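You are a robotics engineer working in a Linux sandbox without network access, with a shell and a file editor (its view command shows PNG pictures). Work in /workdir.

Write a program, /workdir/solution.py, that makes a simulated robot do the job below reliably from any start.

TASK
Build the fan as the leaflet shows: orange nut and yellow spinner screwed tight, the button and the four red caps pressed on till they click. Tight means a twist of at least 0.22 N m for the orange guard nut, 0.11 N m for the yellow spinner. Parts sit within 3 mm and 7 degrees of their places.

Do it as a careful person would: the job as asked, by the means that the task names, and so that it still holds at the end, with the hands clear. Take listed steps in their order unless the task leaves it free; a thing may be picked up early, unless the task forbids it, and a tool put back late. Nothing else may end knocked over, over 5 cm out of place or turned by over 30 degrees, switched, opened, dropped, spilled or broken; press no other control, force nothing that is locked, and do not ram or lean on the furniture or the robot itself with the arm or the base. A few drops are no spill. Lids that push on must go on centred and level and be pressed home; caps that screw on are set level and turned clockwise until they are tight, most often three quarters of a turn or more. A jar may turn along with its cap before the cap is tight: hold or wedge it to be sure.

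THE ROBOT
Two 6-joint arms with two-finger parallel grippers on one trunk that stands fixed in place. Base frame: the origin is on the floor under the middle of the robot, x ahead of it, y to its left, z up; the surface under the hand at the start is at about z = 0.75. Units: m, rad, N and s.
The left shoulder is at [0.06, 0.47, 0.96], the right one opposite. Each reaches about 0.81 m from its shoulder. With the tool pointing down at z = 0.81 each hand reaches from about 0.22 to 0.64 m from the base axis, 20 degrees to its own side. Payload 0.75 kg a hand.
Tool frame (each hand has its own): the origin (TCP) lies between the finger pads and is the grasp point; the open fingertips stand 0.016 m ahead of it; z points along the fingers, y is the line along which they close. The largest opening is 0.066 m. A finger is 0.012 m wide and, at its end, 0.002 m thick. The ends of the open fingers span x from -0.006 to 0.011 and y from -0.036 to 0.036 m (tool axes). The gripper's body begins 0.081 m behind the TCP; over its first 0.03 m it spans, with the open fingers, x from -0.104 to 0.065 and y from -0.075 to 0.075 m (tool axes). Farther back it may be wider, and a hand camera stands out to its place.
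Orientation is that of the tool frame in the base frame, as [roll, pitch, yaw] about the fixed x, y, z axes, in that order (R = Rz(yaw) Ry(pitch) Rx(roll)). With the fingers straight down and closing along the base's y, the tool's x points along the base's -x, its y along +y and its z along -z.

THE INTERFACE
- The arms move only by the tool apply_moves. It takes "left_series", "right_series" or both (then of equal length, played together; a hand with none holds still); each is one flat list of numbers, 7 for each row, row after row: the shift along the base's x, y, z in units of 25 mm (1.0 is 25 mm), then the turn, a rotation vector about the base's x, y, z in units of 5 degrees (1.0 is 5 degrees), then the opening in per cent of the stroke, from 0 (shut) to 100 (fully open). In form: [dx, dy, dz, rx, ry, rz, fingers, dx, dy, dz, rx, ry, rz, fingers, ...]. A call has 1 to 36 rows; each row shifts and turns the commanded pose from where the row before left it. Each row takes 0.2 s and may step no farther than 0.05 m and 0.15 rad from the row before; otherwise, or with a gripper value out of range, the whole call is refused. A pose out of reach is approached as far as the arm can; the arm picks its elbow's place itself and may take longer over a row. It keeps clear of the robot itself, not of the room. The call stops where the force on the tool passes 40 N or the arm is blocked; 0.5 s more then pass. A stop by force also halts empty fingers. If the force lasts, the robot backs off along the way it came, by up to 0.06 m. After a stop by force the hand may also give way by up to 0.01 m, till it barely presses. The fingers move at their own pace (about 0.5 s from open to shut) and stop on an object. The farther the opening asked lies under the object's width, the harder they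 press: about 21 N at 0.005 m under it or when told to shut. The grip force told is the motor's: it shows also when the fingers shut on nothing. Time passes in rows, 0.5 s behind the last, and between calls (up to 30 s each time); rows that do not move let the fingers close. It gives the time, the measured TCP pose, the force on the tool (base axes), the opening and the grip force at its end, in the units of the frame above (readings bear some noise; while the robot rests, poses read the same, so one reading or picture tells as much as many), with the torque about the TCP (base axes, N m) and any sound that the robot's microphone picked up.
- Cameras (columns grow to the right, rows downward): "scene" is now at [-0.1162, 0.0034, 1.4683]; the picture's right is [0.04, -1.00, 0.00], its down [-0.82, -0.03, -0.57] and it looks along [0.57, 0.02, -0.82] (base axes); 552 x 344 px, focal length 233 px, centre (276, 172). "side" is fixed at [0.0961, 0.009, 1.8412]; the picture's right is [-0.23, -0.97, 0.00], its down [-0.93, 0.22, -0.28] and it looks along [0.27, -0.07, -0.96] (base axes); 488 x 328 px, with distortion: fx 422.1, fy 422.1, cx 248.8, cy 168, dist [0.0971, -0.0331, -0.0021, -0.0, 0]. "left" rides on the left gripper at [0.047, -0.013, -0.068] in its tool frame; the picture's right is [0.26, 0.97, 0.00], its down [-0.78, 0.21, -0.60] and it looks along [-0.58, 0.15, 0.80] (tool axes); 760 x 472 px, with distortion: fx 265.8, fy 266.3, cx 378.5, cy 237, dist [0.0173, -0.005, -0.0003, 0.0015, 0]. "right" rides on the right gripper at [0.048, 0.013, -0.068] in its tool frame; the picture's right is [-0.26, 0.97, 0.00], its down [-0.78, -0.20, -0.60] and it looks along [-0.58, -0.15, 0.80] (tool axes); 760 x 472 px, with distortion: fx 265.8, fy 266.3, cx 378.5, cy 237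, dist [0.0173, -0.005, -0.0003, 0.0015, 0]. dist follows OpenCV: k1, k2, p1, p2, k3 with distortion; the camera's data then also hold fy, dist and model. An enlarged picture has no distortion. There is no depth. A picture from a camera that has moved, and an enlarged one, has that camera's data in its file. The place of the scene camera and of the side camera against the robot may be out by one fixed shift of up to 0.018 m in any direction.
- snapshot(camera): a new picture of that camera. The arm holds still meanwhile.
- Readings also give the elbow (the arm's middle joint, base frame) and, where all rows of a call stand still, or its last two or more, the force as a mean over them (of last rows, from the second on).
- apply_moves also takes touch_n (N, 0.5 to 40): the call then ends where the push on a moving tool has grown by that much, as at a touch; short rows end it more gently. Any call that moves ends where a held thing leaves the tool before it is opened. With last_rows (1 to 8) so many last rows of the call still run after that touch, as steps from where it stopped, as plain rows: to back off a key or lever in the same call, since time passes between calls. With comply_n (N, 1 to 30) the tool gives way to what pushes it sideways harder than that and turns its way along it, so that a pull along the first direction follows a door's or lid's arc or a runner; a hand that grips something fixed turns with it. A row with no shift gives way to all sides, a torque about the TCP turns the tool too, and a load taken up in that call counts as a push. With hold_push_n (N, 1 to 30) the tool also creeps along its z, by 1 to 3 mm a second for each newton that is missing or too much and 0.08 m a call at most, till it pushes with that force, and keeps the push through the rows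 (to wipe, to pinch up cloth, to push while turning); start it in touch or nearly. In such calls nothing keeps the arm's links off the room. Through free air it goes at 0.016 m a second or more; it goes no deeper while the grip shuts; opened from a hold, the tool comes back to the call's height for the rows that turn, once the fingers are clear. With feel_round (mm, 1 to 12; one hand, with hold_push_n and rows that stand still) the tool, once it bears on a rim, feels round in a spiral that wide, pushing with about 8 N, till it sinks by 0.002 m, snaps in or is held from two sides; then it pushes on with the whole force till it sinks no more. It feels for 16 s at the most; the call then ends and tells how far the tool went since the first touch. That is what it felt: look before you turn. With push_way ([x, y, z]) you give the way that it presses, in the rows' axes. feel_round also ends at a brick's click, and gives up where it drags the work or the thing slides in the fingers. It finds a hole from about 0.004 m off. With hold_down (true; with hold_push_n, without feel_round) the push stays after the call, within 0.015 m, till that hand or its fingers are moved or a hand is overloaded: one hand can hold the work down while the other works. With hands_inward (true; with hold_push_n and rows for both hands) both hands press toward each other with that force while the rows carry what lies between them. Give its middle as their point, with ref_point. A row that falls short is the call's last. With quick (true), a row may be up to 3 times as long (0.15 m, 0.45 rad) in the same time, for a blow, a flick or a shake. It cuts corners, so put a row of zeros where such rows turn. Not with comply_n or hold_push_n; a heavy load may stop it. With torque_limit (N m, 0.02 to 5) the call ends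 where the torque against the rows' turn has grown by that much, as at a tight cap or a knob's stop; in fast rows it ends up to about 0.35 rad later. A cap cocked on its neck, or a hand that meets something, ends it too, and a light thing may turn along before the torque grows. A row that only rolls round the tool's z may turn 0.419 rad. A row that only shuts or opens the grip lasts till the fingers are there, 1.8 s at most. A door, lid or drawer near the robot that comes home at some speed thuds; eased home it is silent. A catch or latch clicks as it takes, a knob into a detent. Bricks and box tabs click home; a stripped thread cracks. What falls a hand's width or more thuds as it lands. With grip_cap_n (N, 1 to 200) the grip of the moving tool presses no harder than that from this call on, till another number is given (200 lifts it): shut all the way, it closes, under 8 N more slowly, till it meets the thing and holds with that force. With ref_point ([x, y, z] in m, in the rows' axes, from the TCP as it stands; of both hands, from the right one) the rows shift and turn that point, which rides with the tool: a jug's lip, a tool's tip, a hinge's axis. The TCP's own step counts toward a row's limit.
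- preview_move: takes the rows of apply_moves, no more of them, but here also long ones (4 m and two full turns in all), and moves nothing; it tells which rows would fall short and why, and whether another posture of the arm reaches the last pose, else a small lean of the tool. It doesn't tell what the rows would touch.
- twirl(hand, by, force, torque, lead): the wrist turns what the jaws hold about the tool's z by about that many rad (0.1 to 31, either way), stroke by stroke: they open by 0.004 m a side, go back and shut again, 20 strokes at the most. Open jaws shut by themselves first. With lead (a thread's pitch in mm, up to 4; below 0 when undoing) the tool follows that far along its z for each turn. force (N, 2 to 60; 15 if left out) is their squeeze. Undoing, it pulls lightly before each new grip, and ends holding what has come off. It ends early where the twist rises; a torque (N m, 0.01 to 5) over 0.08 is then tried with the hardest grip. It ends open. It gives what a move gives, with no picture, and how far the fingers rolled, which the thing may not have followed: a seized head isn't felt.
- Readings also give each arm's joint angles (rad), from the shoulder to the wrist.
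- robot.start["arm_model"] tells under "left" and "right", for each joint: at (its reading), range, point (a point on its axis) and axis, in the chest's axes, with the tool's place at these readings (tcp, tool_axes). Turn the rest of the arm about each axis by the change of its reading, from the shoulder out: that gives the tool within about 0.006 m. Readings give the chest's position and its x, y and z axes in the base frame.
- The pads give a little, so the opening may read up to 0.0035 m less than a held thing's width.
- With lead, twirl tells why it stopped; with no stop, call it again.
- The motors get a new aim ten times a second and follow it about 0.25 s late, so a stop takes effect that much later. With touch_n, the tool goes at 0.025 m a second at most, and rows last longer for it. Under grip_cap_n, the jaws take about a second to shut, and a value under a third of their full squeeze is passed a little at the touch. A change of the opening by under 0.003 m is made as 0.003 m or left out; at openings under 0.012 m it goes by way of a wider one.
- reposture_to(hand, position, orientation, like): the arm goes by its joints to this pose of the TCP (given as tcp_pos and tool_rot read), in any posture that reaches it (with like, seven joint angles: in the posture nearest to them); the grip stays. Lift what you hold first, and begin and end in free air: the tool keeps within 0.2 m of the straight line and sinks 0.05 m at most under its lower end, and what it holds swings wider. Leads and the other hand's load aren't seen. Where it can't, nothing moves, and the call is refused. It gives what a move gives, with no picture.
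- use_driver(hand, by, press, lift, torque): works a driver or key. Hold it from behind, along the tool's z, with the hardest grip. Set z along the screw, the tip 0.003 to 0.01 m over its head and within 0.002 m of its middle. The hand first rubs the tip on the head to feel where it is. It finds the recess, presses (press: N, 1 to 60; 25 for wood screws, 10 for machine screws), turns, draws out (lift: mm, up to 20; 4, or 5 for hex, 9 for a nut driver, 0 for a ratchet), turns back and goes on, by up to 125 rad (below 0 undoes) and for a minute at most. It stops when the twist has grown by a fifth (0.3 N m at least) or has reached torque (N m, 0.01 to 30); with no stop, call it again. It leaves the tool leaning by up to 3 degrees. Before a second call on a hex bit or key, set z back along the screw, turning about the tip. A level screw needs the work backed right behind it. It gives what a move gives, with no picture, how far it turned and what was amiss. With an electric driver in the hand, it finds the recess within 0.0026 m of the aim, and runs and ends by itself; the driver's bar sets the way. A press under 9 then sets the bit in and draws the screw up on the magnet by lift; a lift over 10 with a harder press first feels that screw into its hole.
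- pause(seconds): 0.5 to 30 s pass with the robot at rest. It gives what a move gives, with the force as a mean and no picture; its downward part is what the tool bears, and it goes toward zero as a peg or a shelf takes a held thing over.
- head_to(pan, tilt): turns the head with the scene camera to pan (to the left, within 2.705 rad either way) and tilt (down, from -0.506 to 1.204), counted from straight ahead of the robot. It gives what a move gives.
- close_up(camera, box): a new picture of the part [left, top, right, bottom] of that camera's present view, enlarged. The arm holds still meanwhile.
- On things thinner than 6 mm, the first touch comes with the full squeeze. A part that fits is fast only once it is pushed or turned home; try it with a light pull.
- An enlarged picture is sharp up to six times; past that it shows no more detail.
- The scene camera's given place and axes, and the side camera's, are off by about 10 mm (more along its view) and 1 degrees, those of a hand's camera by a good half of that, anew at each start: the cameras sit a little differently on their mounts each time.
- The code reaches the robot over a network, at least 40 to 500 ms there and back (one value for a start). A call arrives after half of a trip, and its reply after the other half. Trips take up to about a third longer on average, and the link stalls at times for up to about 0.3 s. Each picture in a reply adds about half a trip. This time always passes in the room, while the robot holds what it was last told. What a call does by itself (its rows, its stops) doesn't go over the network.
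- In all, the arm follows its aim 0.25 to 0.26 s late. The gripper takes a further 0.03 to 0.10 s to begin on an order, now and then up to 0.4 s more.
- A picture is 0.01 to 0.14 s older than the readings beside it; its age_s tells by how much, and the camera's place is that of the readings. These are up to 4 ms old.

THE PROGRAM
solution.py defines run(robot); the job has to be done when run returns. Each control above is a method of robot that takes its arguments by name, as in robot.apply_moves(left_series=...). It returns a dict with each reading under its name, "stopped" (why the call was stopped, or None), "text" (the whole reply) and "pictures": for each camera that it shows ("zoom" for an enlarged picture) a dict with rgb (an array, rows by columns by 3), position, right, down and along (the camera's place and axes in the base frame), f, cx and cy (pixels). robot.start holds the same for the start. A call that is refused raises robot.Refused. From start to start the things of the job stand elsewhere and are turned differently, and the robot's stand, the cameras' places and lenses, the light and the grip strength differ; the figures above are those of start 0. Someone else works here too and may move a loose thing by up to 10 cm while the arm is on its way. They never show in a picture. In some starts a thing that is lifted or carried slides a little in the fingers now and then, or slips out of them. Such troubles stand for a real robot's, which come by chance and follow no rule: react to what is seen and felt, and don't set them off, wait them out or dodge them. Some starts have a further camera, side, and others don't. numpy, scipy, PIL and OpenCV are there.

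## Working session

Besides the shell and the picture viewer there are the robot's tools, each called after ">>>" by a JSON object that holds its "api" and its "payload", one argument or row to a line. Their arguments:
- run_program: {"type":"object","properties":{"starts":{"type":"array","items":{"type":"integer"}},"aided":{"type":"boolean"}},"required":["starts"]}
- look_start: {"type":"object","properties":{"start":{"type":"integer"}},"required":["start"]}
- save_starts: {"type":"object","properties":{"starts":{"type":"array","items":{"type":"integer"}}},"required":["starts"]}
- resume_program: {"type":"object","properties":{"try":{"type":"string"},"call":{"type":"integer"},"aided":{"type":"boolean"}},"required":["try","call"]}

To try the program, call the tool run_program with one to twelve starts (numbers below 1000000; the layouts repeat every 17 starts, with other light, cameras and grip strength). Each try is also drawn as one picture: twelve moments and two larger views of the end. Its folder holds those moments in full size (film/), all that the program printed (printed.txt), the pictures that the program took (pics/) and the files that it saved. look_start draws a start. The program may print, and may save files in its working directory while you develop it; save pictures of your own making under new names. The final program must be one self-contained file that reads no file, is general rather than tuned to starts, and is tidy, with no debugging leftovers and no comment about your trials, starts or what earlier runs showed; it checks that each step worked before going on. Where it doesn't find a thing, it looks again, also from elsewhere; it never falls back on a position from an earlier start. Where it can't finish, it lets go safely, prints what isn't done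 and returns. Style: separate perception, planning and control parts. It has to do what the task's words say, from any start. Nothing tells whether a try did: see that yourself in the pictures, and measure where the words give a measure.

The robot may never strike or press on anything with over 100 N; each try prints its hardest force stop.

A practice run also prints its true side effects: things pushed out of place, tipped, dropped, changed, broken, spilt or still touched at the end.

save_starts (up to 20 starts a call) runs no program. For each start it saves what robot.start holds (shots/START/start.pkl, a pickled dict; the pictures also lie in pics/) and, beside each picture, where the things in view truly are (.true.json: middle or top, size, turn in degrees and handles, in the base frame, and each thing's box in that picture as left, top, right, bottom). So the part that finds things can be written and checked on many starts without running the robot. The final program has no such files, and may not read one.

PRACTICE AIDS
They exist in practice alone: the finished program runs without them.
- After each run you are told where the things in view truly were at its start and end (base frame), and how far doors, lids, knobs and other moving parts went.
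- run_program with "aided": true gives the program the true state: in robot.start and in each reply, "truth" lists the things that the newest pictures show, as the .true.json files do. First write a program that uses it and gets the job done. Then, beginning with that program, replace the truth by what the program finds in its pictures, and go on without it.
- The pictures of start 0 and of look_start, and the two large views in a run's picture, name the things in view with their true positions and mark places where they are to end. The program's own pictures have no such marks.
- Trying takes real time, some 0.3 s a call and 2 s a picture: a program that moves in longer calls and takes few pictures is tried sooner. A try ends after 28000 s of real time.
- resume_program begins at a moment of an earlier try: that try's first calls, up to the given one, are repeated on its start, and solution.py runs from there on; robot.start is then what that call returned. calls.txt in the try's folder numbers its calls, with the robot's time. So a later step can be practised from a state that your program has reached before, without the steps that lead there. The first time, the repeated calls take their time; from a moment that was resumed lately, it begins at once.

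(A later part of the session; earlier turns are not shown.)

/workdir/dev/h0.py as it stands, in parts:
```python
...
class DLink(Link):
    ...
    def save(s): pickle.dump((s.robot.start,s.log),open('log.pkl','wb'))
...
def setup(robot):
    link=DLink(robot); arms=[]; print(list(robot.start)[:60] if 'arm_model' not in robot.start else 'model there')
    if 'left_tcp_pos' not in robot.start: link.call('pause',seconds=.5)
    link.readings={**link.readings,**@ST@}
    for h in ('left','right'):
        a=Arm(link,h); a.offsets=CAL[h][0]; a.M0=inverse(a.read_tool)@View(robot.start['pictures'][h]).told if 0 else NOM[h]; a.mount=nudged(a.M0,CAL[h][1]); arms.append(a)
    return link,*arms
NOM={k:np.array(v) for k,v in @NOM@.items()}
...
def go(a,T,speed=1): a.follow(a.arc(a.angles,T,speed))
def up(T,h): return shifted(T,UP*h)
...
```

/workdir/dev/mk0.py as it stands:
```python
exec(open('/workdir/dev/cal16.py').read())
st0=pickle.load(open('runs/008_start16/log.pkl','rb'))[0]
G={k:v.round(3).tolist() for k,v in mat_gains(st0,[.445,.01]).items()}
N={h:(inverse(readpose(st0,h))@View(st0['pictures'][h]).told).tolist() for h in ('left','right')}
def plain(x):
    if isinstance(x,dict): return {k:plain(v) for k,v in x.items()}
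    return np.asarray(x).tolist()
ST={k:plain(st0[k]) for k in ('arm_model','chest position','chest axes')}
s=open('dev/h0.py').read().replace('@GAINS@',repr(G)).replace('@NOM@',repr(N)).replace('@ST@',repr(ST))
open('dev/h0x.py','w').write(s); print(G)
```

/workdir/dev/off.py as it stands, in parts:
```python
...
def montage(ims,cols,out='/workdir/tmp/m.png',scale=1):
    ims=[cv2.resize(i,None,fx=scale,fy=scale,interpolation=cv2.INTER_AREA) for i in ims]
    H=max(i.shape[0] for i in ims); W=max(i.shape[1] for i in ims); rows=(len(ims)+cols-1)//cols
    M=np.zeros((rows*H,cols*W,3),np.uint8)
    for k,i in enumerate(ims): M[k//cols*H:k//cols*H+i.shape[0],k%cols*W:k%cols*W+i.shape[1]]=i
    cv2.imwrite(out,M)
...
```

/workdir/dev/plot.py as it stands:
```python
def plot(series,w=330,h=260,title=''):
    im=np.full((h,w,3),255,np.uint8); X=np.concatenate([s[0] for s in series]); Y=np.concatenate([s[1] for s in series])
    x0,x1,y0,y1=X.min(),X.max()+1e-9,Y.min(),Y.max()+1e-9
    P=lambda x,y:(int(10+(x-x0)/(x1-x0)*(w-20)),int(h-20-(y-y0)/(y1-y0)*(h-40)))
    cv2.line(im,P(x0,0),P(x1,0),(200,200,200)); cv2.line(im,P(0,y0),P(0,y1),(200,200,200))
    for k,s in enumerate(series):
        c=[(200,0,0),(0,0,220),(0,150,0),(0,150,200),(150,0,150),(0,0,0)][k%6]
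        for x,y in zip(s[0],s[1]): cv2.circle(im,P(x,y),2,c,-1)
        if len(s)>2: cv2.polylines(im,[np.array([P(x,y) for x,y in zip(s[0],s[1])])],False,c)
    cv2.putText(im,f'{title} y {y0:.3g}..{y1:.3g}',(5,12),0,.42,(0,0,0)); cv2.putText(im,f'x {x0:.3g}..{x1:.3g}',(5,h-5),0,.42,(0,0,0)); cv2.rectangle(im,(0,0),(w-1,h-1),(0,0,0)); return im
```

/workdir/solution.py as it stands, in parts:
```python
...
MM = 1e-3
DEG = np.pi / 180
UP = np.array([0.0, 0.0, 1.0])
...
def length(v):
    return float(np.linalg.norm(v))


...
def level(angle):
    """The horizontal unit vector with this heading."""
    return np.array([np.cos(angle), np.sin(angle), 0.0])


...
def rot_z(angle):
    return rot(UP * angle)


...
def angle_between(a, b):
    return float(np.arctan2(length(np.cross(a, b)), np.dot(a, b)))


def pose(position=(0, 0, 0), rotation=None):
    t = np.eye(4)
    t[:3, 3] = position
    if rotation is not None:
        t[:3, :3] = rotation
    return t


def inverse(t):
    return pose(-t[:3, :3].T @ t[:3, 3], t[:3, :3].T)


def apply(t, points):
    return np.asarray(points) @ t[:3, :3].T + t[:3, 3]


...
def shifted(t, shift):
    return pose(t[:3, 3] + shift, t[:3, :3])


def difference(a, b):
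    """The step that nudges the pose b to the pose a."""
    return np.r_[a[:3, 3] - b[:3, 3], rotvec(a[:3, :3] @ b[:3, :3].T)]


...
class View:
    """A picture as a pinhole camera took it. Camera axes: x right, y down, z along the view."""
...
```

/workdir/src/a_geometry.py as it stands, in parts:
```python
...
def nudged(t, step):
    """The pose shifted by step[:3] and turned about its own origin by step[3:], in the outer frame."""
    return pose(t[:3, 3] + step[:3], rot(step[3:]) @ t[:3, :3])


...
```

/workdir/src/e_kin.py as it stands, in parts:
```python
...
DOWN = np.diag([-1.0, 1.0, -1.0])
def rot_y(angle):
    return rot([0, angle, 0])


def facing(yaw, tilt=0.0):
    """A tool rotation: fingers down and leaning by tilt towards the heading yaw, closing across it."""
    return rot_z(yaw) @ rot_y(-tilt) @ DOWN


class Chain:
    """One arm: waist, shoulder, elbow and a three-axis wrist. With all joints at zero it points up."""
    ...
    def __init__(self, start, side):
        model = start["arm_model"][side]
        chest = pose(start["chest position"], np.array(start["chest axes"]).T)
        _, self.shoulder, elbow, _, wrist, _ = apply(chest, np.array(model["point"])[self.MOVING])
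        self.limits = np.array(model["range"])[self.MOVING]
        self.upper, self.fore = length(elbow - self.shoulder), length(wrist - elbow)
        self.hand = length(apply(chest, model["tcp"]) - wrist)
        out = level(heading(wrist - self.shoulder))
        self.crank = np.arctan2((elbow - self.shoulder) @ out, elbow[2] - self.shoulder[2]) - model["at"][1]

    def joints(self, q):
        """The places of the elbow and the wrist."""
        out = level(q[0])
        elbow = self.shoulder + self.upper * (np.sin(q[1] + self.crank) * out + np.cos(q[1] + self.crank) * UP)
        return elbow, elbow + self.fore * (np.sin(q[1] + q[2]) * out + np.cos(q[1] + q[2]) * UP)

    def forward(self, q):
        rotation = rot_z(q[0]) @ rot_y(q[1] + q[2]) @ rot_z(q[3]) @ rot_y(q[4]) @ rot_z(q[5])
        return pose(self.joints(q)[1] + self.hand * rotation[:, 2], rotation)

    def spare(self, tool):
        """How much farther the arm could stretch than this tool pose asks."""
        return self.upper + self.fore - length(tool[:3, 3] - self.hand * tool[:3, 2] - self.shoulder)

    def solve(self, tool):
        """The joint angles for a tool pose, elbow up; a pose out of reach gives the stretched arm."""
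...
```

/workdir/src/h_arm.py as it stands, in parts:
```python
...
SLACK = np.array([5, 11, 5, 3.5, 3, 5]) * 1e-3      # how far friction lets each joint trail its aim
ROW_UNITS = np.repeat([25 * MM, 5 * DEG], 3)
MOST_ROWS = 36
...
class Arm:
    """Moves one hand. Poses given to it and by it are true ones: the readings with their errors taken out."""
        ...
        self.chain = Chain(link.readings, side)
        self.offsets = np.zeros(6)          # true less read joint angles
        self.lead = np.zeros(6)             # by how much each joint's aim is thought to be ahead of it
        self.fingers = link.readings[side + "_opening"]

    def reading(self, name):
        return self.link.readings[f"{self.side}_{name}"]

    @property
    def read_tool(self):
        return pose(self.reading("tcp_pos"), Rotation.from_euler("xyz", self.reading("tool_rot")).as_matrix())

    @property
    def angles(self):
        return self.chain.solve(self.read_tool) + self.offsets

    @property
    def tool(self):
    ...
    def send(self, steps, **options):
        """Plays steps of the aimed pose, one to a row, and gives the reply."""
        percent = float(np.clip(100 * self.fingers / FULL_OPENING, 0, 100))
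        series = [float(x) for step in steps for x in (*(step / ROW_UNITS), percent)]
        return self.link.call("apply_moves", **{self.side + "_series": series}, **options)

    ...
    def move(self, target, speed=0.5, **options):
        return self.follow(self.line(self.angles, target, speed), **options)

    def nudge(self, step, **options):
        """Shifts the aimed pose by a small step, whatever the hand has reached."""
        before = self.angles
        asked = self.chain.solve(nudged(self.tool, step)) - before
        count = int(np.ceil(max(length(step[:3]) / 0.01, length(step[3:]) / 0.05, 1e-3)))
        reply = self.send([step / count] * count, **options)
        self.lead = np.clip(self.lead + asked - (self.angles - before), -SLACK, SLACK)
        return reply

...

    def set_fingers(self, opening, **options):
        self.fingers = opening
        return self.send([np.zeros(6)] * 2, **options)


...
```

>>> {"api": "resume_program", "payload": {
  "try": "runs/017_start16",
  "call": 2,
  "aided": true
}}

```text
start 16: the program ran to its end; ended at 52 s after 38 calls; force stops 0; side effects: none; picture: runs/025_start16/film.png
truly, at the start (base frame, m): fan foot with motor middle [0.456, 0.011, 0.835], turned -90.0 degrees; rear guard middle [0.5, 0.31, 0.785], turned -90.0 degrees; blue propeller middle [0.37, 0.165, 0.771], turned -90.0 degrees; front guard middle [0.539, -0.327, 0.785], turned -7.0 degrees; black push button middle [0.328, -0.014, 0.766], turned 74.0 degrees; orange guard nut middle [0.607, -0.137, 0.763], turned 80.0 degrees; yellow spinner middle [0.35, -0.153, 0.768], turned 159.0 degrees; red guard cap middle [0.313, 0.028, 0.766], turned 91.0 degrees; red guard cap middle [0.387, -0.426, 0.759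], turned 113.0 degrees; red guard cap middle [0.376, -0.272, 0.766], turned -94.0 degrees; red guard cap middle [0.306, -0.22, 0.766], turned -36.0 degrees; fan parts board middle [0.445, 0.01, 0.754], turned -90.0 degrees; desk fan leaflet middle [0.753, -0.025, 0.883], turned -90.0 degrees
truly, at the end (base frame, m): fan foot with motor middle [0.456, 0.011, 0.835], turned -90.0 degrees; rear guard middle [0.5, 0.31, 0.785], turned -90.0 degrees; blue propeller middle [0.37, 0.165, 0.771], turned -90.0 degrees; front guard middle [0.539, -0.327, 0.785], turned -7.0 degrees; black push button middle [0.328, -0.014, 0.766], turned 74.0 degrees; orange guard nut middle [0.607, -0.137, 0.763], turned 80.0 degrees; yellow spinner middle [0.35, -0.153, 0.768], turned 159.0 degrees; red guard cap middle [0.313, 0.028, 0.766], turned 91.0 degrees; red guard cap middle [0.387, -0.426, 0.759], turned 113.0 degrees; red guard cap middle [0.376, -0.272, 0.766], turned -94.0 degrees; red guard cap middle [0.306, -0.22, 0.766], turned -36.0 degrees
5   0.   -0.72 -0.7   0.  ] [ 0.36 -0.11 -0.18  1.98 -0.68 -0.33] [ 2.  2.  0. -2.  0.  0.  0.] [-6.0, 7.4, -1.1]
left [ 0.5  -0.9   0.3  -0.72 -0.7   0.  ] [ 0.39 -0.36 -0.05  1.44 -1.2  -0.7 ] [ 2.  2.  0. -3.  0.  0.  0.] [-5.8, 5.6, 0.2]
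left [ 0.5  -1.1   0.4  -0.72 -0.7  -1.  ] [ 0.51 -0.61 -0.02  0.92 -1.62 -1.16] [ 2.  2.  0. -3.  0.  0.  0.] [-5.1, 5.5, -0.1]
left [ 0.6  -1.4   0.4  -2.15 -2.09 -2.  ] [ 0.63 -0.95  0.21  0.4  -1.94 -1.25] [ 2.  4.  0. -5.  0. -1.  0.] [-4.9, 5.3, -0.6]
left [-0.1  0.  -0.4 -0.   0.  -1. ] [ 0.17  0.12 -0.42  1.96 -0.6  -0.51] [0. 0. 0. 0. 0. 0. 0.] [-0.2, 0.4, 2.5]
left [-0.3   0.   -0.7   1.43  1.39 -1.  ] [ 0.02  0.14 -0.76  2.42 -0.01 -0.81] [0. 2. 0. 0. 0. 0. 0.] [-0.9, 0.5, 1.7]
left [-0.4   0.   -0.9   1.43  1.39 -1.  ] [-0.21  0.05 -0.98  2.75  0.3  -1.14] [2. 2. 0. 0. 0. 0. 0.] [-0.8, 0.3, 1.7]
left [-0.6   0.   -1.2   1.43  1.39 -1.  ] [-0.35  0.06 -1.21  3.13  0.75 -1.41] [2. 2. 0. 1. 2. 0. 0.] [-1.2, 1.3, 1.2]
{'left': {'at': [0.97546, 0.62396, 0.0, 0.869, 0.00087, 1.67307, 0.97075], 'range': [[-3.05433, 3.05433], [-1.81514, 1.22173], [0.0, 0.0], [0.03491, 3.10669], [-3.05433, 3.05433], [-1.8326, 2.19911], [-3.05433, 3.05433]], 'point': [[0.06, 0.47, -0.0481], [0.06, 0.47, 0.0], [0.06, 0.47, 0.0], [0.1854, 0.2848, 0.2087], [0.2972, 0.1198, 0.2242], [0.3531, 0.0372, 0.232], [0.3516, 0.0393, 0.1273]], 'axis': [[0.0, 0.0, -1.0], [0.828, 0.5607, 0.0], [0.0, 0.0, 0.0], [0.828, 0.5607, 0.0], [-0.5591, 0.8255, -0.0777], [0.828, 0.5607, -0.0008], [0.0143, -0.0198, 0.9997]], 'slides': [False, False, False, False, False, False, False], 'tcp': [0.3503, 0.0412, 0.0323], 'tool_axes': [[-0.9999, 0.0039, 0.0136], [0.0041, 0.9998, 0.0197], [-0.0135, 0.0198, -0.9997]]}, 'right': {'at': [0.8594, 0.00524, 0.0, 1.37043, 0.0, 1.78565, 0.85486], 'range': [[-3.05433, 3.05433], [-1.81514, 1.22173], [0.0, 0.0], [0.03491, 3.10669], [-3.05433, 3.05433], [-1.8326, 2.19911], [-3.05433, 3.05433]], 'point': [[0.06, -0.47, -0.048], [0.06, -0.47, 0.0], [0.06, -0.47, 0.0], [0.0999, -0.4237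, 0.2997], [0.228, -0.2751, 0.3384], [0.2921, -0.2008, 0.3578], [0.2907, -0.2023, 0.2531]], 'axis': [[0.0, 0.0, 1.0], [-0.7574, 0.6529, 0.0], [0.0, 0.0, 0.0], [-0.7574, 0.6529, 0.0], [0.6405, 0.7431, 0.1938], [-0.7574, 0.6529, 0.0], [-0.0129, -0.015, -0.9998]], 'slides': [False, False, False, False, False, False, False], 'tcp': [0.2896, -0.2038, 0.1581], 'tool_axes': [[-0.9999, -0.0035, 0.0121], [-0.0037, 0.9999, -0.015], [-0.0121, -0.015, -0.9998]]}}
```

```bash
cd /workdir; head -20 runs/025_start16/printed.txt | cut -c1-200; sed -n 1,14p runs/025_start16/calls.txt
```

```text
model there
right [ 0.4   0.3   0.   -1.24 -1.57 -2.  ] [ 0.65  0.62  0.03 -2.37 -2.18 -1.23] [ 0.  2.  0. -3. -1.  2.  0.] [-9.7, -10.5, -2.4]
right [ 0.6   0.2   0.   -1.24 -1.57 -2.  ] [ 0.89  0.64  0.15 -2.01 -2.59 -1.55] [ 0.  4.  0. -3. -1.  2.  0.] [-8.8, -11.1, -2.0]
right [ 0.7   0.3   0.1   0.33 -2.81 -2.01] [ 1.13  0.74  0.28 -1.68 -3.05 -1.9 ] [ 0.  4.  0. -5. -1.  2.  0.] [-8.7, -9.8, -1.4]
right [ 0.9   0.4   0.1   0.33 -2.81 -2.01] [ 1.25  0.85  0.3  -1.4  -3.29 -2.17] [ 0.  4.  0. -5. -1.  2.  0.] [-7.5, -8.7, -1.6]
right [ 0.1  0.  -0.5  0.   0.   0. ] [ 0.5   0.71 -0.23 -0.77 -1.72 -0.95] [-2.  1.  0.  2.  0. -1.  0.] [-1.3, -2.0, 2.1]
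right [ 0.2   0.   -0.9  -0.78  0.62 -2.  ] [ 0.48  0.57 -0.67 -1.34 -1.32 -1.2 ] [-2.  1.  0.  2.  0. -1.  0.] [-1.0, -1.5, 2.1]
right [ 0.2  -0.1  -1.2  -0.78  0.62 -2.  ] [ 0.25  0.23 -0.9  -1.89 -0.85 -1.25] [-2.  1.  0.  2.  0. -1.  1.] [-1.8, -1.2, 2.0]
right [ 0.1  -0.3  -1.5  -0.78  0.62 -2.  ] [ 0.33  0.08 -1.23 -2.4  -0.51 -1.46] [-2.  1.  0.  2.  0. -1.  1.] [-0.6, -1.1, 1.5]
left [ 0.3  -0.5   0.   -0.72 -0.7   0.  ] [ 0.36 -0.11 -0.18  1.98 -0.68 -0.33] [ 2.  2.  0. -2.  0.  0.  0.] [-6.0, 7.4, -1.1]
left [ 0.5  -0.9   0.3  -0.72 -0.7   0.  ] [ 0.39 -0.36 -0.05  1.44 -1.2  -0.7 ] [ 2.  2.  0. -3.  0.  0.  0.] [-5.8, 5.6, 0.2]
left [ 0.5  -1.1   0.4  -0.72 -0.7  -1.  ] [ 0.51 -0.61 -0.02  0.92 -1.62 -1.16] [ 2.  2.  0. -3.  0.  0.  0.] [-5.1, 5.5, -0.1]
left [ 0.6  -1.4   0.4  -2.15 -2.09 -2.  ] [ 0.63 -0.95  0.21  0.4  -1.94 -1.25] [ 2.  4.  0. -5.  0. -1.  0.] [-4.9, 5.3, -0.6]
left [-0.1  0.  -0.4 -0.   0.  -1. ] [ 0.17  0.12 -0.42  1.96 -0.6  -0.51] [0. 0. 0. 0. 0. 0. 0.] [-0.2, 0.4, 2.5]
left [-0.3   0.   -0.7   1.43  1.39 -1.  ] [ 0.02  0.14 -0.76  2.42 -0.01 -0.81] [0. 2. 0. 0. 0. 0. 0.] [-0.9, 0.5, 1.7]
left [-0.4   0.   -0.9   1.43  1.39 -1.  ] [-0.21  0.05 -0.98  2.75  0.3  -1.14] [2. 2. 0. 0. 0. 0. 0.] [-0.8, 0.3, 1.7]
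left [-0.6   0.   -1.2   1.43  1.39 -1.  ] [-0.35  0.06 -1.21  3.13  0.75 -1.41] [2. 2. 0. 1. 2. 0. 0.] [-1.2, 1.3, 1.2]
{'left': {'at': [0.97546, 0.62396, 0.0, 0.869, 0.00087, 1.67307, 0.97075], 'range': [[-3.05433, 3.05433], [-1.81514, 1.22173], [0.0, 0.0], [0.03491, 3.10669], [-3.05433, 3.05433], [-1.8326, 2.19911], 
1 4.6 s apply_moves
2 7.6 s apply_moves
3 10.3 s apply_moves
4 10.7 s close_up
5 11.9 s apply_moves
6 12.3 s close_up
7 13.9 s pause
8 14.2 s close_up
9 15.5 s apply_moves
10 15.9 s close_up
11 17.4 s pause
12 18.5 s apply_moves
13 18.9 s close_up
14 20.1 s apply_moves
```

```bash
cd /workdir; python - <<'EOF'
s=open('src/e_kin.py').read()
s=s.replace("""        self.crank = np.arctan2((elbow - self.shoulder) @ out, elbow[2] - self.shoulder[2]) - model["at"][1]
""","""        self.crank = np.arctan2((elbow - self.shoulder) @ out, elbow[2] - self.shoulder[2]) - model["at"][1]
        self.first_tool = chest @ pose(model["tcp"], Rotation.from_matrix(np.array(model["tool_axes"]).T).as_matrix())
        axes = np.array(model["axis"])[self.MOVING] @ chest[:3, :3].T
        self.signs = np.sign(np.sum(axes * self.jacobian(self.solve(self.first_tool))[3:].T, 1))
""")
s=s.replace("""    def spare(self, tool):""","""    def jacobian(self, q, point=np.zeros(3)):
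        \"\"\"How each joint shifts a point that rides with the tool, and turns the tool.\"\"\"
        elbow, wrist = self.joints(q)
        tool, forearm = self.forward(q), rot_z(q[0]) @ rot_y(q[1] + q[2]) @ rot_z(q[3])
        across = level(q[0] + np.pi / 2)
        axes = np.array([UP, across, across, forearm[:, 2], forearm[:, 1], tool[:3, 2]])
        levers = apply(tool, point) - np.array([self.shoulder, self.shoulder, elbow, wrist, wrist, wrist])
        return np.vstack([np.cross(axes, levers).T, axes.T])

    def spare(self, tool):""")
open('src/e_kin.py','w').write(s)

s=open('src/h_arm.py').read()
a=s.index("    @property\n    def read_tool"); b=s.index("    @property\n    def tool")
s=s[:a]+'''    def read_angles(self):
        """The joint readings, made finer by the tool's readings."""
        coarse = self.chain.signs * np.array(self.reading("joint angles"))[Chain.MOVING]
        tool = pose(self.reading("tcp_pos"), Rotation.from_euler("xyz", self.reading("tool_rot")).as_matrix())
        slope = self.chain.jacobian(coarse) / READING_NOISE[:, None]
        miss = difference(tool, self.chain.forward(coarse)) / READING_NOISE
        return coarse + np.linalg.solve(slope.T @ slope + np.eye(6) / JOINT_NOISE ** 2, slope.T @ miss)

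    @property
    def angles(self):
        return self.read_angles() + self.offsets

'''+s[b:]
s=s.replace("ROW_UNITS =","READING_NOISE = np.repeat([0.07 * MM, 1.2e-3], 3)\nJOINT_NOISE = 0.5e-3\nROW_UNITS =")
a=s.index("    def nudge("); b=s.index("    def set_fingers")
s=s[:a]+'''    def steer(self, target, point=np.zeros(3), leeway=(1 * MM, 0.5 * DEG)):
        """Takes one small step that brings a point riding with the tool to where a pose has it.

        The wrist has little friction and does the sideways part; a big joint is only set going where
        the height or the tilt would otherwise miss by more than the leeway.
        """
        now, tool = self.angles, self.tool
        scale = np.array([0.1 * MM, 0.1 * MM, leeway[0], leeway[1], leeway[1], 0.3 * DEG])
        slope = self.chain.jacobian(now, point) / scale[:, None]
        miss = np.r_[apply(target, point) - apply(tool, point), difference(target, tool)[3:]] / scale
        options = []
        for big in itertools.product((0.0, 1.0), repeat=3):
            step = np.linalg.lstsq(slope * np.r_[big, 1, 1, 1], miss, rcond=1e-9)[0]
            starting = np.array(big) * (np.sign(step) * self.lead < 0.5 * SLACK)[:3]
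            options.append((np.sum((slope @ step - miss) ** 2) + starting.sum() + 0.1 * sum(big), step))
        step = min(options, key=lambda option: option[0])[1]
        step[np.abs(step) < 0.5e-3] = 0
        lead = np.sign(step) * SLACK
        aims = [self.chain.forward(q - self.offsets) for q in (now + self.lead, now + step + lead)]
        change = difference(aims[1], aims[0])
        count = int(np.ceil(max(length(change[:3]) / 0.012, length(change[3:]) / 0.05, 1e-3)))
        reply = self.send([change / count] * count)
        self.lead = np.clip(now + step + lead - self.angles, -SLACK, SLACK)
        return reply

'''+s[b:]
open('src/h_arm.py','w').write(s)
s=open('dev/h0.py').read()
s=s.replace("a.M0=inverse(a.read_tool)@View(robot.start['pictures'][h]).told if 0 else NOM[h]","a.M0=NOM[h]")
open('dev/h0.py','w').write(s)
EOF
python dev/mk0.py
cat > dev/p7.py <<'EOF'
def run(robot):
    link,L,R=setup(robot)
    np.set_printoptions(precision=1)
    rng=np.random.default_rng(0); E=[]
    try:
        go(L,pose([.3,.33,1.05],DOWN))
        for a,sg in ((R,-1),(L,1)):
            for d,z,tilt,yaw in ((.56,.90,0,0),(.52,.92,0,.8),(.45,.90,0,-1),(.3,.88,0,0),(.63,.93,25,0),(.68,.91,35,0)):
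                hd=-sg*(.9 if d>.4 else .5); P=np.array([.06,sg*.47,z])+level(hd)*d; 
                if d<.55: P=np.array([.06,sg*.47,z])+level(hd*.6)*d; hd*=.6
                P[2]+=.0; G=pose(P+UP*.0,facing(hd+yaw,tilt*DEG)); pt=np.array([.003,0,.02]); S=G@pose(pt)
                go(a,up(G,.05)); a.move(up(G,.022)); out=[]
                for k in (18,14,11,8,8,6,4,2,0,0):
                    if len(out)==4: S=shifted(S,np.r_[rng.normal(0,.001,2),0]); G=S@pose(-pt)
                    a.steer(up(G,k*MM),pt); m=miss(a,pt,S); rr=rot_z(-hd)@m; out.append([rr[0],rr[1],rr[2]-k,angle_between(a.tool[:3,2],G[:3,2])/DEG])
                out=np.array(out); E.append(out); print(a.side,d,'r',out[:,0],'t',out[:,1],'\n     z',out[:,2],'tilt',out[:,3])
            go(a,pose([.3,.33*sg,1.05],DOWN))
        np.set_printoptions(precision=2); print(np.sqrt(np.mean(np.array(E)**2,0)).T)
    finally: link.save()
EOF
cat src/* dev/h0x.py dev/p7.py > solution.py; python - <<'EOF'
exec(open('/workdir/dev/off.py').read())
st=pickle.load(open('/workdir/shots/16/start.pkl','rb'))
for h in ('left','right'):
    c=Chain(st,h); q=c.solve(c.first_tool); print(c.signs,q,st[h+'_joint angles']); T=c.forward(q); print(np.abs(c.jacobian(q)-np.array([difference(c.forward(q+e),T)/1e-6 for e in np.eye(6)*1e-6]).T).max())
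EOF
```

```text
{'left': [1.152, 1.239, 1.432], 'right': [1.031, 1.08, 1.241], 'scene': [1.165, 1.212, 1.393]}
[-1.  1.  1. -1.  1. -1.] [-0.976  0.623  0.87  -0.     1.672 -0.972] [0.976, 0.625, 0.0, 0.869, 0.0, 1.674, 0.97]
2.1444359515898626e-07
[1. 1. 1. 1. 1. 1.] [ 0.859  0.005  1.371 -0.001  1.785  0.856] [0.859, 0.005, 0.0, 1.37, 0.0, 1.785, 0.855]
1.3313865609987374e-07
```

>>> {"api": "run_program", "payload": {
  "starts": [8,5],
  "aided": true
}}

```text
start 8: the program ran to its end; ended at 190 s after 147 calls; force stops 0; side effects: none; picture: runs/026_start8/film.png
truly, at the start (base frame, m): fan foot with motor middle [0.556, 0.011, 0.835], turned -90.0 degrees; rear guard middle [0.599, 0.362, 0.785], turned 86.0 degrees; blue propeller middle [0.47, 0.165, 0.771], turned -90.0 degrees; front guard middle [0.636, -0.346, 0.785], turned 18.0 degrees; black push button middle [0.497, -0.133, 0.766], turned 62.0 degrees; orange guard nut middle [0.615, -0.135, 0.764], turned -90.0 degrees; yellow spinner middle [0.431, -0.159, 0.768], turned 33.0 degrees; red guard cap middle [0.563, -0.173, 0.766], turned 160.0 degrees; red guard cap middle [0.409, -0.264, 0.766], turned -123.0 degrees; red guard cap middle [0.401, -0.23, 0.766], turned -170.0 degrees; red guard cap middle [0.464, -0.384, 0.766], turned 78.0 degrees; fan parts board middle [0.545, 0.01, 0.754], turned -90.0 degrees
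truly, at the end (base frame, m): fan foot with motor middle [0.556, 0.011, 0.835], turned -90.0 degrees; rear guard middle [0.599, 0.362, 0.785], turned 86.0 degrees; blue propeller middle [0.47, 0.165, 0.771], turned -90.0 degrees; front guard middle [0.636, -0.346, 0.785], turned 18.0 degrees; black push button middle [0.497, -0.133, 0.766], turned 62.0 degrees; orange guard nut middle [0.615, -0.135, 0.764], turned -90.0 degrees; yellow spinner middle [0.431, -0.159, 0.768], turned 33.0 degrees; red guard cap middle [0.563, -0.173, 0.766], turned 160.0 degrees; red guard cap middle [0.409, -0.264, 0.766], turned -123.0 degrees; red guard cap middle [0.401, -0.23, 0.766], turned -170.0 degrees; red guard cap middle [0.464, -0.384, 0.766], turned 78.0 degrees
truly, parts that move: clothes peg jaw turns from 0 (shut) to 18 (open) degrees: -0 at the start, -0 to -0 on the way, -0 at the end; tumble dryer water tank slides from 0 (shut) to 200 (open) mm: 0 at the start, 0 to 0 on the way, 0 at the end
7 0.3 0.6 0.5 0.5 0.3 0.1 0.4 0.4]
right 0.45 r [-0.2 -0.4  1.2 -0.8  0.7 -0.6 -0.2 -0.   0.2  0.2] t [ 0.7  0.  -0.1 -0.   0.7 -0.4  0.3 -0.2 -0.2  1.1] 
     z [-0.7 -1.8 -0.5 -1.8 -1.8  0.7  0.2 -0.8 -0.4 -1. ] tilt [0.4 0.4 0.2 0.3 0.7 0.2 0.4 0.4 0.4 0.7]
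right 0.3 r [-0.2  0.3  0.5  0.6  1.1  0.6 -0.1  0.5  0.1 -0.6] t [ 0.3 -0.6  0.7 -0.6  0.3  2.1 -0.1 -0.1 -0.1  0.4] 
     z [-1.   0.1 -1.4 -0.6 -0.7  0.  -0.3 -0.1 -1.   0.9] tilt [0.7 0.5 0.2 0.7 0.8 0.4 0.  0.  0.4 0.4]
right 0.63 r [ 0.7 -0.6 -2.1  2.  -1.1 -0.4  0.   0.3 -1.1 -1.2] t [ 1.9  0.7 -0.7  0.5 -0.5  0.   0.2 -0.1 -1.   0.2] 
     z [ 5.3 -1.6  1.1  5.  -0.6 -3.3 -4.1  0.3 -2.5 -2.9] tilt [0.4 0.3 0.5 1.1 0.8 0.8 0.6 0.4 0.7 0.4]
right 0.68 r [-0.1 -0.1  0.6 -0.4  0.1 -1.4 -0.7  0.7  0.1  0.2] t [-0.4  0.4 -0.1  2.   0.2 -0.2  0.2 -0.5  0.4 -2.4] 
     z [-0.5 -0.1  1.7  0.  -0.8 -3.3 -1.5  1.7  1.2 -1.3] tilt [0.3 0.5 0.5 0.9 0.3 0.5 0.4 0.5 0.3 0.9]
left 0.56 r [-0.  -0.4 -1.4 -1.1  1.   0.6 -1.2 -0.5  1.4 -1. ] t [-0.4  0.4  0.3 -1.1 -1.9  0.2 -0.6 -0.4  0.5 -0.1] 
     z [ 0.1 -0.8  2.5 -1.2 -5.7  0.1 -0.3  1.9  1.8 -2.8] tilt [0.3 0.5 0.4 0.8 0.7 0.3 0.3 0.3 0.4 0.6]
left 0.52 r [-0.5  0.4  0.2 -1.3 -0.9 -1.6  1.1 -0.7 -0.4  0.4] t [ 0.4 -1.1  0.3 -0.5 -0.  -0.3 -0.1  0.3 -0.4  0.7] 
     z [ 1.7  2.9 -0.1 -3.8 -5.  -2.5  2.2 -1.5 -0.1 -0.5] tilt [0.5 0.7 0.2 0.7 0.8 0.9 0.4 0.4 0.5 0.5]
left 0.45 r [-0.2  0.3  1.3  0.   0.1 -0.8 -0.2  0.2 -0.7 -0.5] t [ 0.4  0.   0.2 -1.1 -0.  -0.1  0.1  0.1 -0.9  0.7] 
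     z [-1.6 -0.2 -0.3 -0.5 -0.7 -0.6 -0.9 -0.4 -0.7 -1.3] tilt [0.2 0.1 0.1 0.3 0.1 0.1 0.1 0.1 0.6 0.4]
left 0.3 r [-0.2  0.2 -0.7 -0.5  1.1 -0.1  1.2 -1.7 -0.5  1.2] t [ 0.1  0.2 -0.4  0.3 -0.1  0.3 -0.5  0.4  0.4 -1. ] 
     z [-0.1 -0.1 -1.1 -1.1  0.3  0.7 -0.2 -1.6  0.4  0.4] tilt [0.1 0.1 0.2 0.2 0.4 0.3 0.1 1.  0.8 0.3]
left 0.63 r [ 0.5 -0.6 -0.2 -1.1 -0.1 -1.4  0.8 -0.4 -0.6 -0.7] t [-0.1 -0.6 -0.3  0.7  0.3 -0.2  0.8  0.6 -0.8 -0.6] 
     z [-0.6 -2.6 -0.5  1.1 -0.9  0.5  2.9  0.7 -1.5 -3.5] tilt [0.2 0.3 0.3 0.1 0.2 0.2 0.5 0.2 0.4 0.4]
left 0.68 r [-0.1 -1.1 -1.5 -0.7  1.8  0.7  0.2 -0.8 -0.7 -0.4] t [-0.2 -0.  -0.2  1.2 -0.8  0.4 -1.3  1.4 -0.2  0.4] 
     z [ 0.7 -4.   0.1 -2.  -1.  -1.4 -1.8 -0.9  0.5 -1. ] tilt [0.2 0.2 0.1 0.5 0.3 0.1 0.3 0.4 0.2 0.1]
[[0.87 0.95 1.06 0.95 1.07 0.86 0.87 0.75 0.65 0.93]
 [0.71 0.73 0.59 0.93 0.71 0.77 0.55 0.53 0.54 0.93]
 [1.88 1.96 1.11 2.12 2.37 1.66 1.83 1.23 1.2  1.77]
 [0.43 0.43 0.34 0.61 0.55 0.46 0.38 0.46 0.48 0.48]]

start 5: the program ran to its end; ended at 178 s after 147 calls; force stops 0; side effects: none; picture: runs/026_start5/film.png
truly, at the start (base frame, m): fan foot with motor middle [0.53, 0.045, 0.835], turned -88.0 degrees; rear guard middle [0.6, 0.36, 0.785], turned -90.0 degrees; blue propeller middle [0.47, 0.215, 0.771], turned -90.0 degrees; front guard middle [0.6, -0.24, 0.785], turned -90.0 degrees; black push button middle [0.412, -0.086, 0.766], turned 163.0 degrees; orange guard nut middle [0.67, -0.108, 0.764], turned 105.0 degrees; yellow spinner middle [0.572, -0.115, 0.768], turned -73.0 degrees; red guard cap middle [0.396, -0.299, 0.766], turned 127.0 degrees; red guard cap middle [0.439, -0.306, 0.766], turned 59.0 degrees; red guard cap middle [0.486, -0.261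, 0.766], turned -147.0 degrees; red guard cap middle [0.474, -0.204, 0.766], turned 80.0 degrees; fan parts board middle [0.545, 0.06, 0.754], turned -90.0 degrees
truly, at the end (base frame, m): fan foot with motor middle [0.53, 0.045, 0.835], turned -88.0 degrees; rear guard middle [0.6, 0.36, 0.785], turned -90.0 degrees; blue propeller middle [0.47, 0.215, 0.771], turned -90.0 degrees; front guard middle [0.6, -0.24, 0.785], turned -90.0 degrees; black push button middle [0.412, -0.086, 0.766], turned 163.0 degrees; orange guard nut middle [0.67, -0.108, 0.764], turned 105.0 degrees; yellow spinner middle [0.572, -0.115, 0.768], turned -73.0 degrees; red guard cap middle [0.396, -0.299, 0.766], turned 127.0 degrees; red guard cap middle [0.439, -0.306, 0.766], turned 59.0 degrees; red guard cap middle [0.486, -0.261, 0.766], turned -147.0 degrees; red guard cap middle [0.474, -0.204, 0.766], turned 80.0 degrees
truly, parts that move: clothes peg jaw turns from 0 (shut) to 18 (open) degrees: -0 at the start, -0 to -0 on the way, -0 at the end; clothes peg jaw turns from 0 (shut) to 18 (open) degrees: -0 at the start, -0 to -0 on the way, -0 at the end; tumble dryer water tank slides from 0 (shut) to 200 (open) mm: 0 at the start, 0 to 0 on the way, 0 at the end; clothes peg jaw turns from 0 (shut) to 18 (open) degrees: -0 at the start, -0 to -0 on the way, -0 at the end
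8 0.6 0.1 0.1 0.3 0.6 0.6 0.7 0.5]
right 0.45 r [-0.7 -0.2  0.5 -0.3 -0.6 -0.6  0.1 -0.2 -0.2 -2.5] t [-0.1 -0.2  0.2  0.5  0.3 -0.5 -0.4 -0.2  1.5  0.8] 
     z [-2.6 -1.7 -1.1 -1.1 -1.5 -1.9 -0.2 -0.7 -0.2 -1.1] tilt [0.2 0.3 0.3 0.6 0.9 0.3 0.3 0.4 0.9 0.7]
right 0.3 r [ 0.1  0.4 -0.4  0.7  0.1  1.1 -0.1 -1.3 -0.7  2.2] t [ 0.1  0.2 -0.   0.   0.7  0.4 -1.1  0.4  0.1 -1.2] 
     z [-0.4 -0.7  0.1  0.3 -1.  -0.5 -1.3 -2.   0.1 -0.3] tilt [0.1 0.1 0.1 0.2 0.5 0.5 0.2 0.6 0.4 0.4]
right 0.63 r [ 0.2  1.2 -1.3 -0.6 -0.8 -0.9 -1.8 -2.   2.4  0.4] t [-0.3 -0.4  1.4 -0.1  0.  -0.7  0.3 -0.8  0.3  0.1] 
     z [ 1.5  3.9  1.6 -0.1 -2.  -0.  -4.8 -3.5  3.5  1.1] tilt [0.4 0.8 0.3 0.3 0.8 0.9 0.9 1.  0.3 0.3]
right 0.68 r [ 0.2 -0.8 -0.7 -1.9  0.1  0.7  2.   1.1  0.7 -1.1] t [ 0.5 -0.3 -0.5  0.7 -1.   0.5  0.5 -0.7 -0.8  0.8] 
     z [ 3.8  0.2 -2.   0.9  6.   0.6  3.4  1.2  1.3 -2.4] tilt [0.4 0.2 0.4 0.4 0.3 0.5 0.5 0.2 0.2 0.9]
left 0.56 r [ 0.  -1.2 -0.  -0.  -0.6  0.4 -1.3  0.2  0.   0.4] t [-0.9  0.3 -1.  -0.4  1.8 -0.4 -0.4 -0.   0.  -0.1] 
     z [-0.1 -2.1  0.9 -0.3 -0.4  1.1 -1.4  0.4  2.4  2.3] tilt [0.4 0.1 0.5 0.4 0.2 0.3 0.3 0.4 0.4 0.4]
left 0.52 r [-0.6 -1.4  1.4 -2.3 -2.   0.6  0.6  0.  -0.2  0.9] t [-0.5  0.3 -0.2  1.  -1.2  0.9 -1.   0.9 -0.7  0.3] 
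     z [-2.7  1.1  3.1 -2.5 -2.5  0.4 -2.9 -0.3 -0.3 -0.9] tilt [0.3 0.1 0.7 0.8 1.4 0.5 0.8 0.3 0.7 0.6]
left 0.45 r [-1.7 -0.7  0.8 -1.6 -2.5  0.4  2.8 -0.5  0.   0.4] t [ 1.2 -1.1  0.4 -0.7 -0.5  0.5  0.5 -1.   0.8  0.5] 
     z [-3.3 -2.7 -0.5 -2.2 -2.7  0.4  2.  -1.2  0.6  0.5] tilt [0.5 0.5 0.4 0.4 0.6 0.3 0.8 0.4 0.7 0.7]
left 0.3 r [-0.5  0.6  1.   0.9 -0.7  0.2  0.5 -1.7  0.6 -0.1] t [-0.1  0.1 -1.   0.1 -0.4  0.6 -0.5  0.7  0.4 -0.4] 
     z [-1.   0.2 -0.7  0.2 -0.6  0.1 -1.1 -1.3 -0.2 -0.6] tilt [0.1 0.1 0.4 0.1 0.3 0.5 0.1 0.9 0.5 0.5]
left 0.63 r [-0.9  0.2  0.6 -0.1 -1.3 -1.1  0.1 -0.3 -0.3 -0.5] t [ 0.4 -0.1 -0.2 -0.4  1.   0.2 -1.5  0.6 -0.2 -0.2] 
     z [ 1.4 -0.8  2.5  4.3  0.7 -0.7 -0.3 -4.5 -1.7 -1.6] tilt [0.2 0.2 0.4 0.2 0.8 0.9 0.7 0.3 0.1 0.2]
left 0.68 r [-0.   0.8 -0.5 -1.2 -0.6 -1.4 -0.7  2.  -0.1  0.2] t [ 0.5 -1.1 -1.   2.4  0.2  0.1  0.1 -1.1 -0.4 -0.5] 
     z [-0.6  2.   3.  -2.2 -3.8 -2.2  0.3  3.9  0.5  0.2] tilt [0.2 0.5 0.2 0.7 0.3 0.6 0.4 0.6 0.1 0.2]
[[0.7  0.79 0.82 1.13 1.1  0.82 1.25 1.12 0.82 1.1 ]
 [0.71 0.56 0.69 1.01 0.93 0.55 0.81 0.68 0.62 0.57]
 [2.11 1.75 1.97 1.79 2.56 1.08 2.11 2.23 1.77 2.  ]
 [0.36 0.42 0.41 0.44 0.63 0.55 0.56 0.54 0.49 0.54]]
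```

```bash
cd /workdir; cat > dev/fr5.py <<'EOF'
exec(open('/workdir/dev/off.py').read()); exec(open('/workdir/dev/plot.py').read())
def trace(run,h):
    st,log=pickle.load(open(run+'/log.pkl','rb')); L=type('L',(),{})(); L.readings=st; a=Arm(L,h); ch=a.chain; aim=ch.first_tool; out=[]
    for i,(n,k,r) in enumerate(log):
        if n=='apply_moves' and h+'_series' in k:
            s=np.array(k[h+'_series']).reshape(-1,7)
            for row in s: aim=nudged(aim,row[:6]*ROW_UNITS)
            L.readings=r; q=a.read_angles(); J=ch.jacobian(q,np.array([0,0,-.2])); tau=J.T@np.r_[r[h+'_ft_force'],r[h+'_torque']]
            if r['stopped'] or 'out of reach' in r['text']: print('reset',i); aim=ch.forward(q)
            out.append(dict(i=i,n=len(s),aim=ch.solve(aim),q=q,tau=tau,t=r['time_s']))
    return {k:np.array([o[k] for o in out]) for k in out[0]}
if __name__=='__main__':
  ims=[]
  for run,h in (('runs/026_start8','right'),('runs/026_start5','left')):
    o=trace(run,h); gap=(o['aim']-o['q'])*1e3; dq=np.diff(o['q'],axis=0)*1e3; small=np.abs(dq).max(1)<60
    for j in range(6): ims.append(plot([(gap[:,j],o['tau'][:,j])],260,220,'tau/gap'))
    for j in range(6): ims.append(plot([(np.clip(dq[small,j],-15,15),gap[1:][small,j])],260,220,'gap after/dq'))
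    for j in range(6): ims.append(plot([(np.clip(dq[small,j],-15,15),o['tau'][1:][small,j])],260,220,'tau after/dq'))
  montage(ims,6)
EOF
python dev/fr5.py
```

```text
(no output)
```

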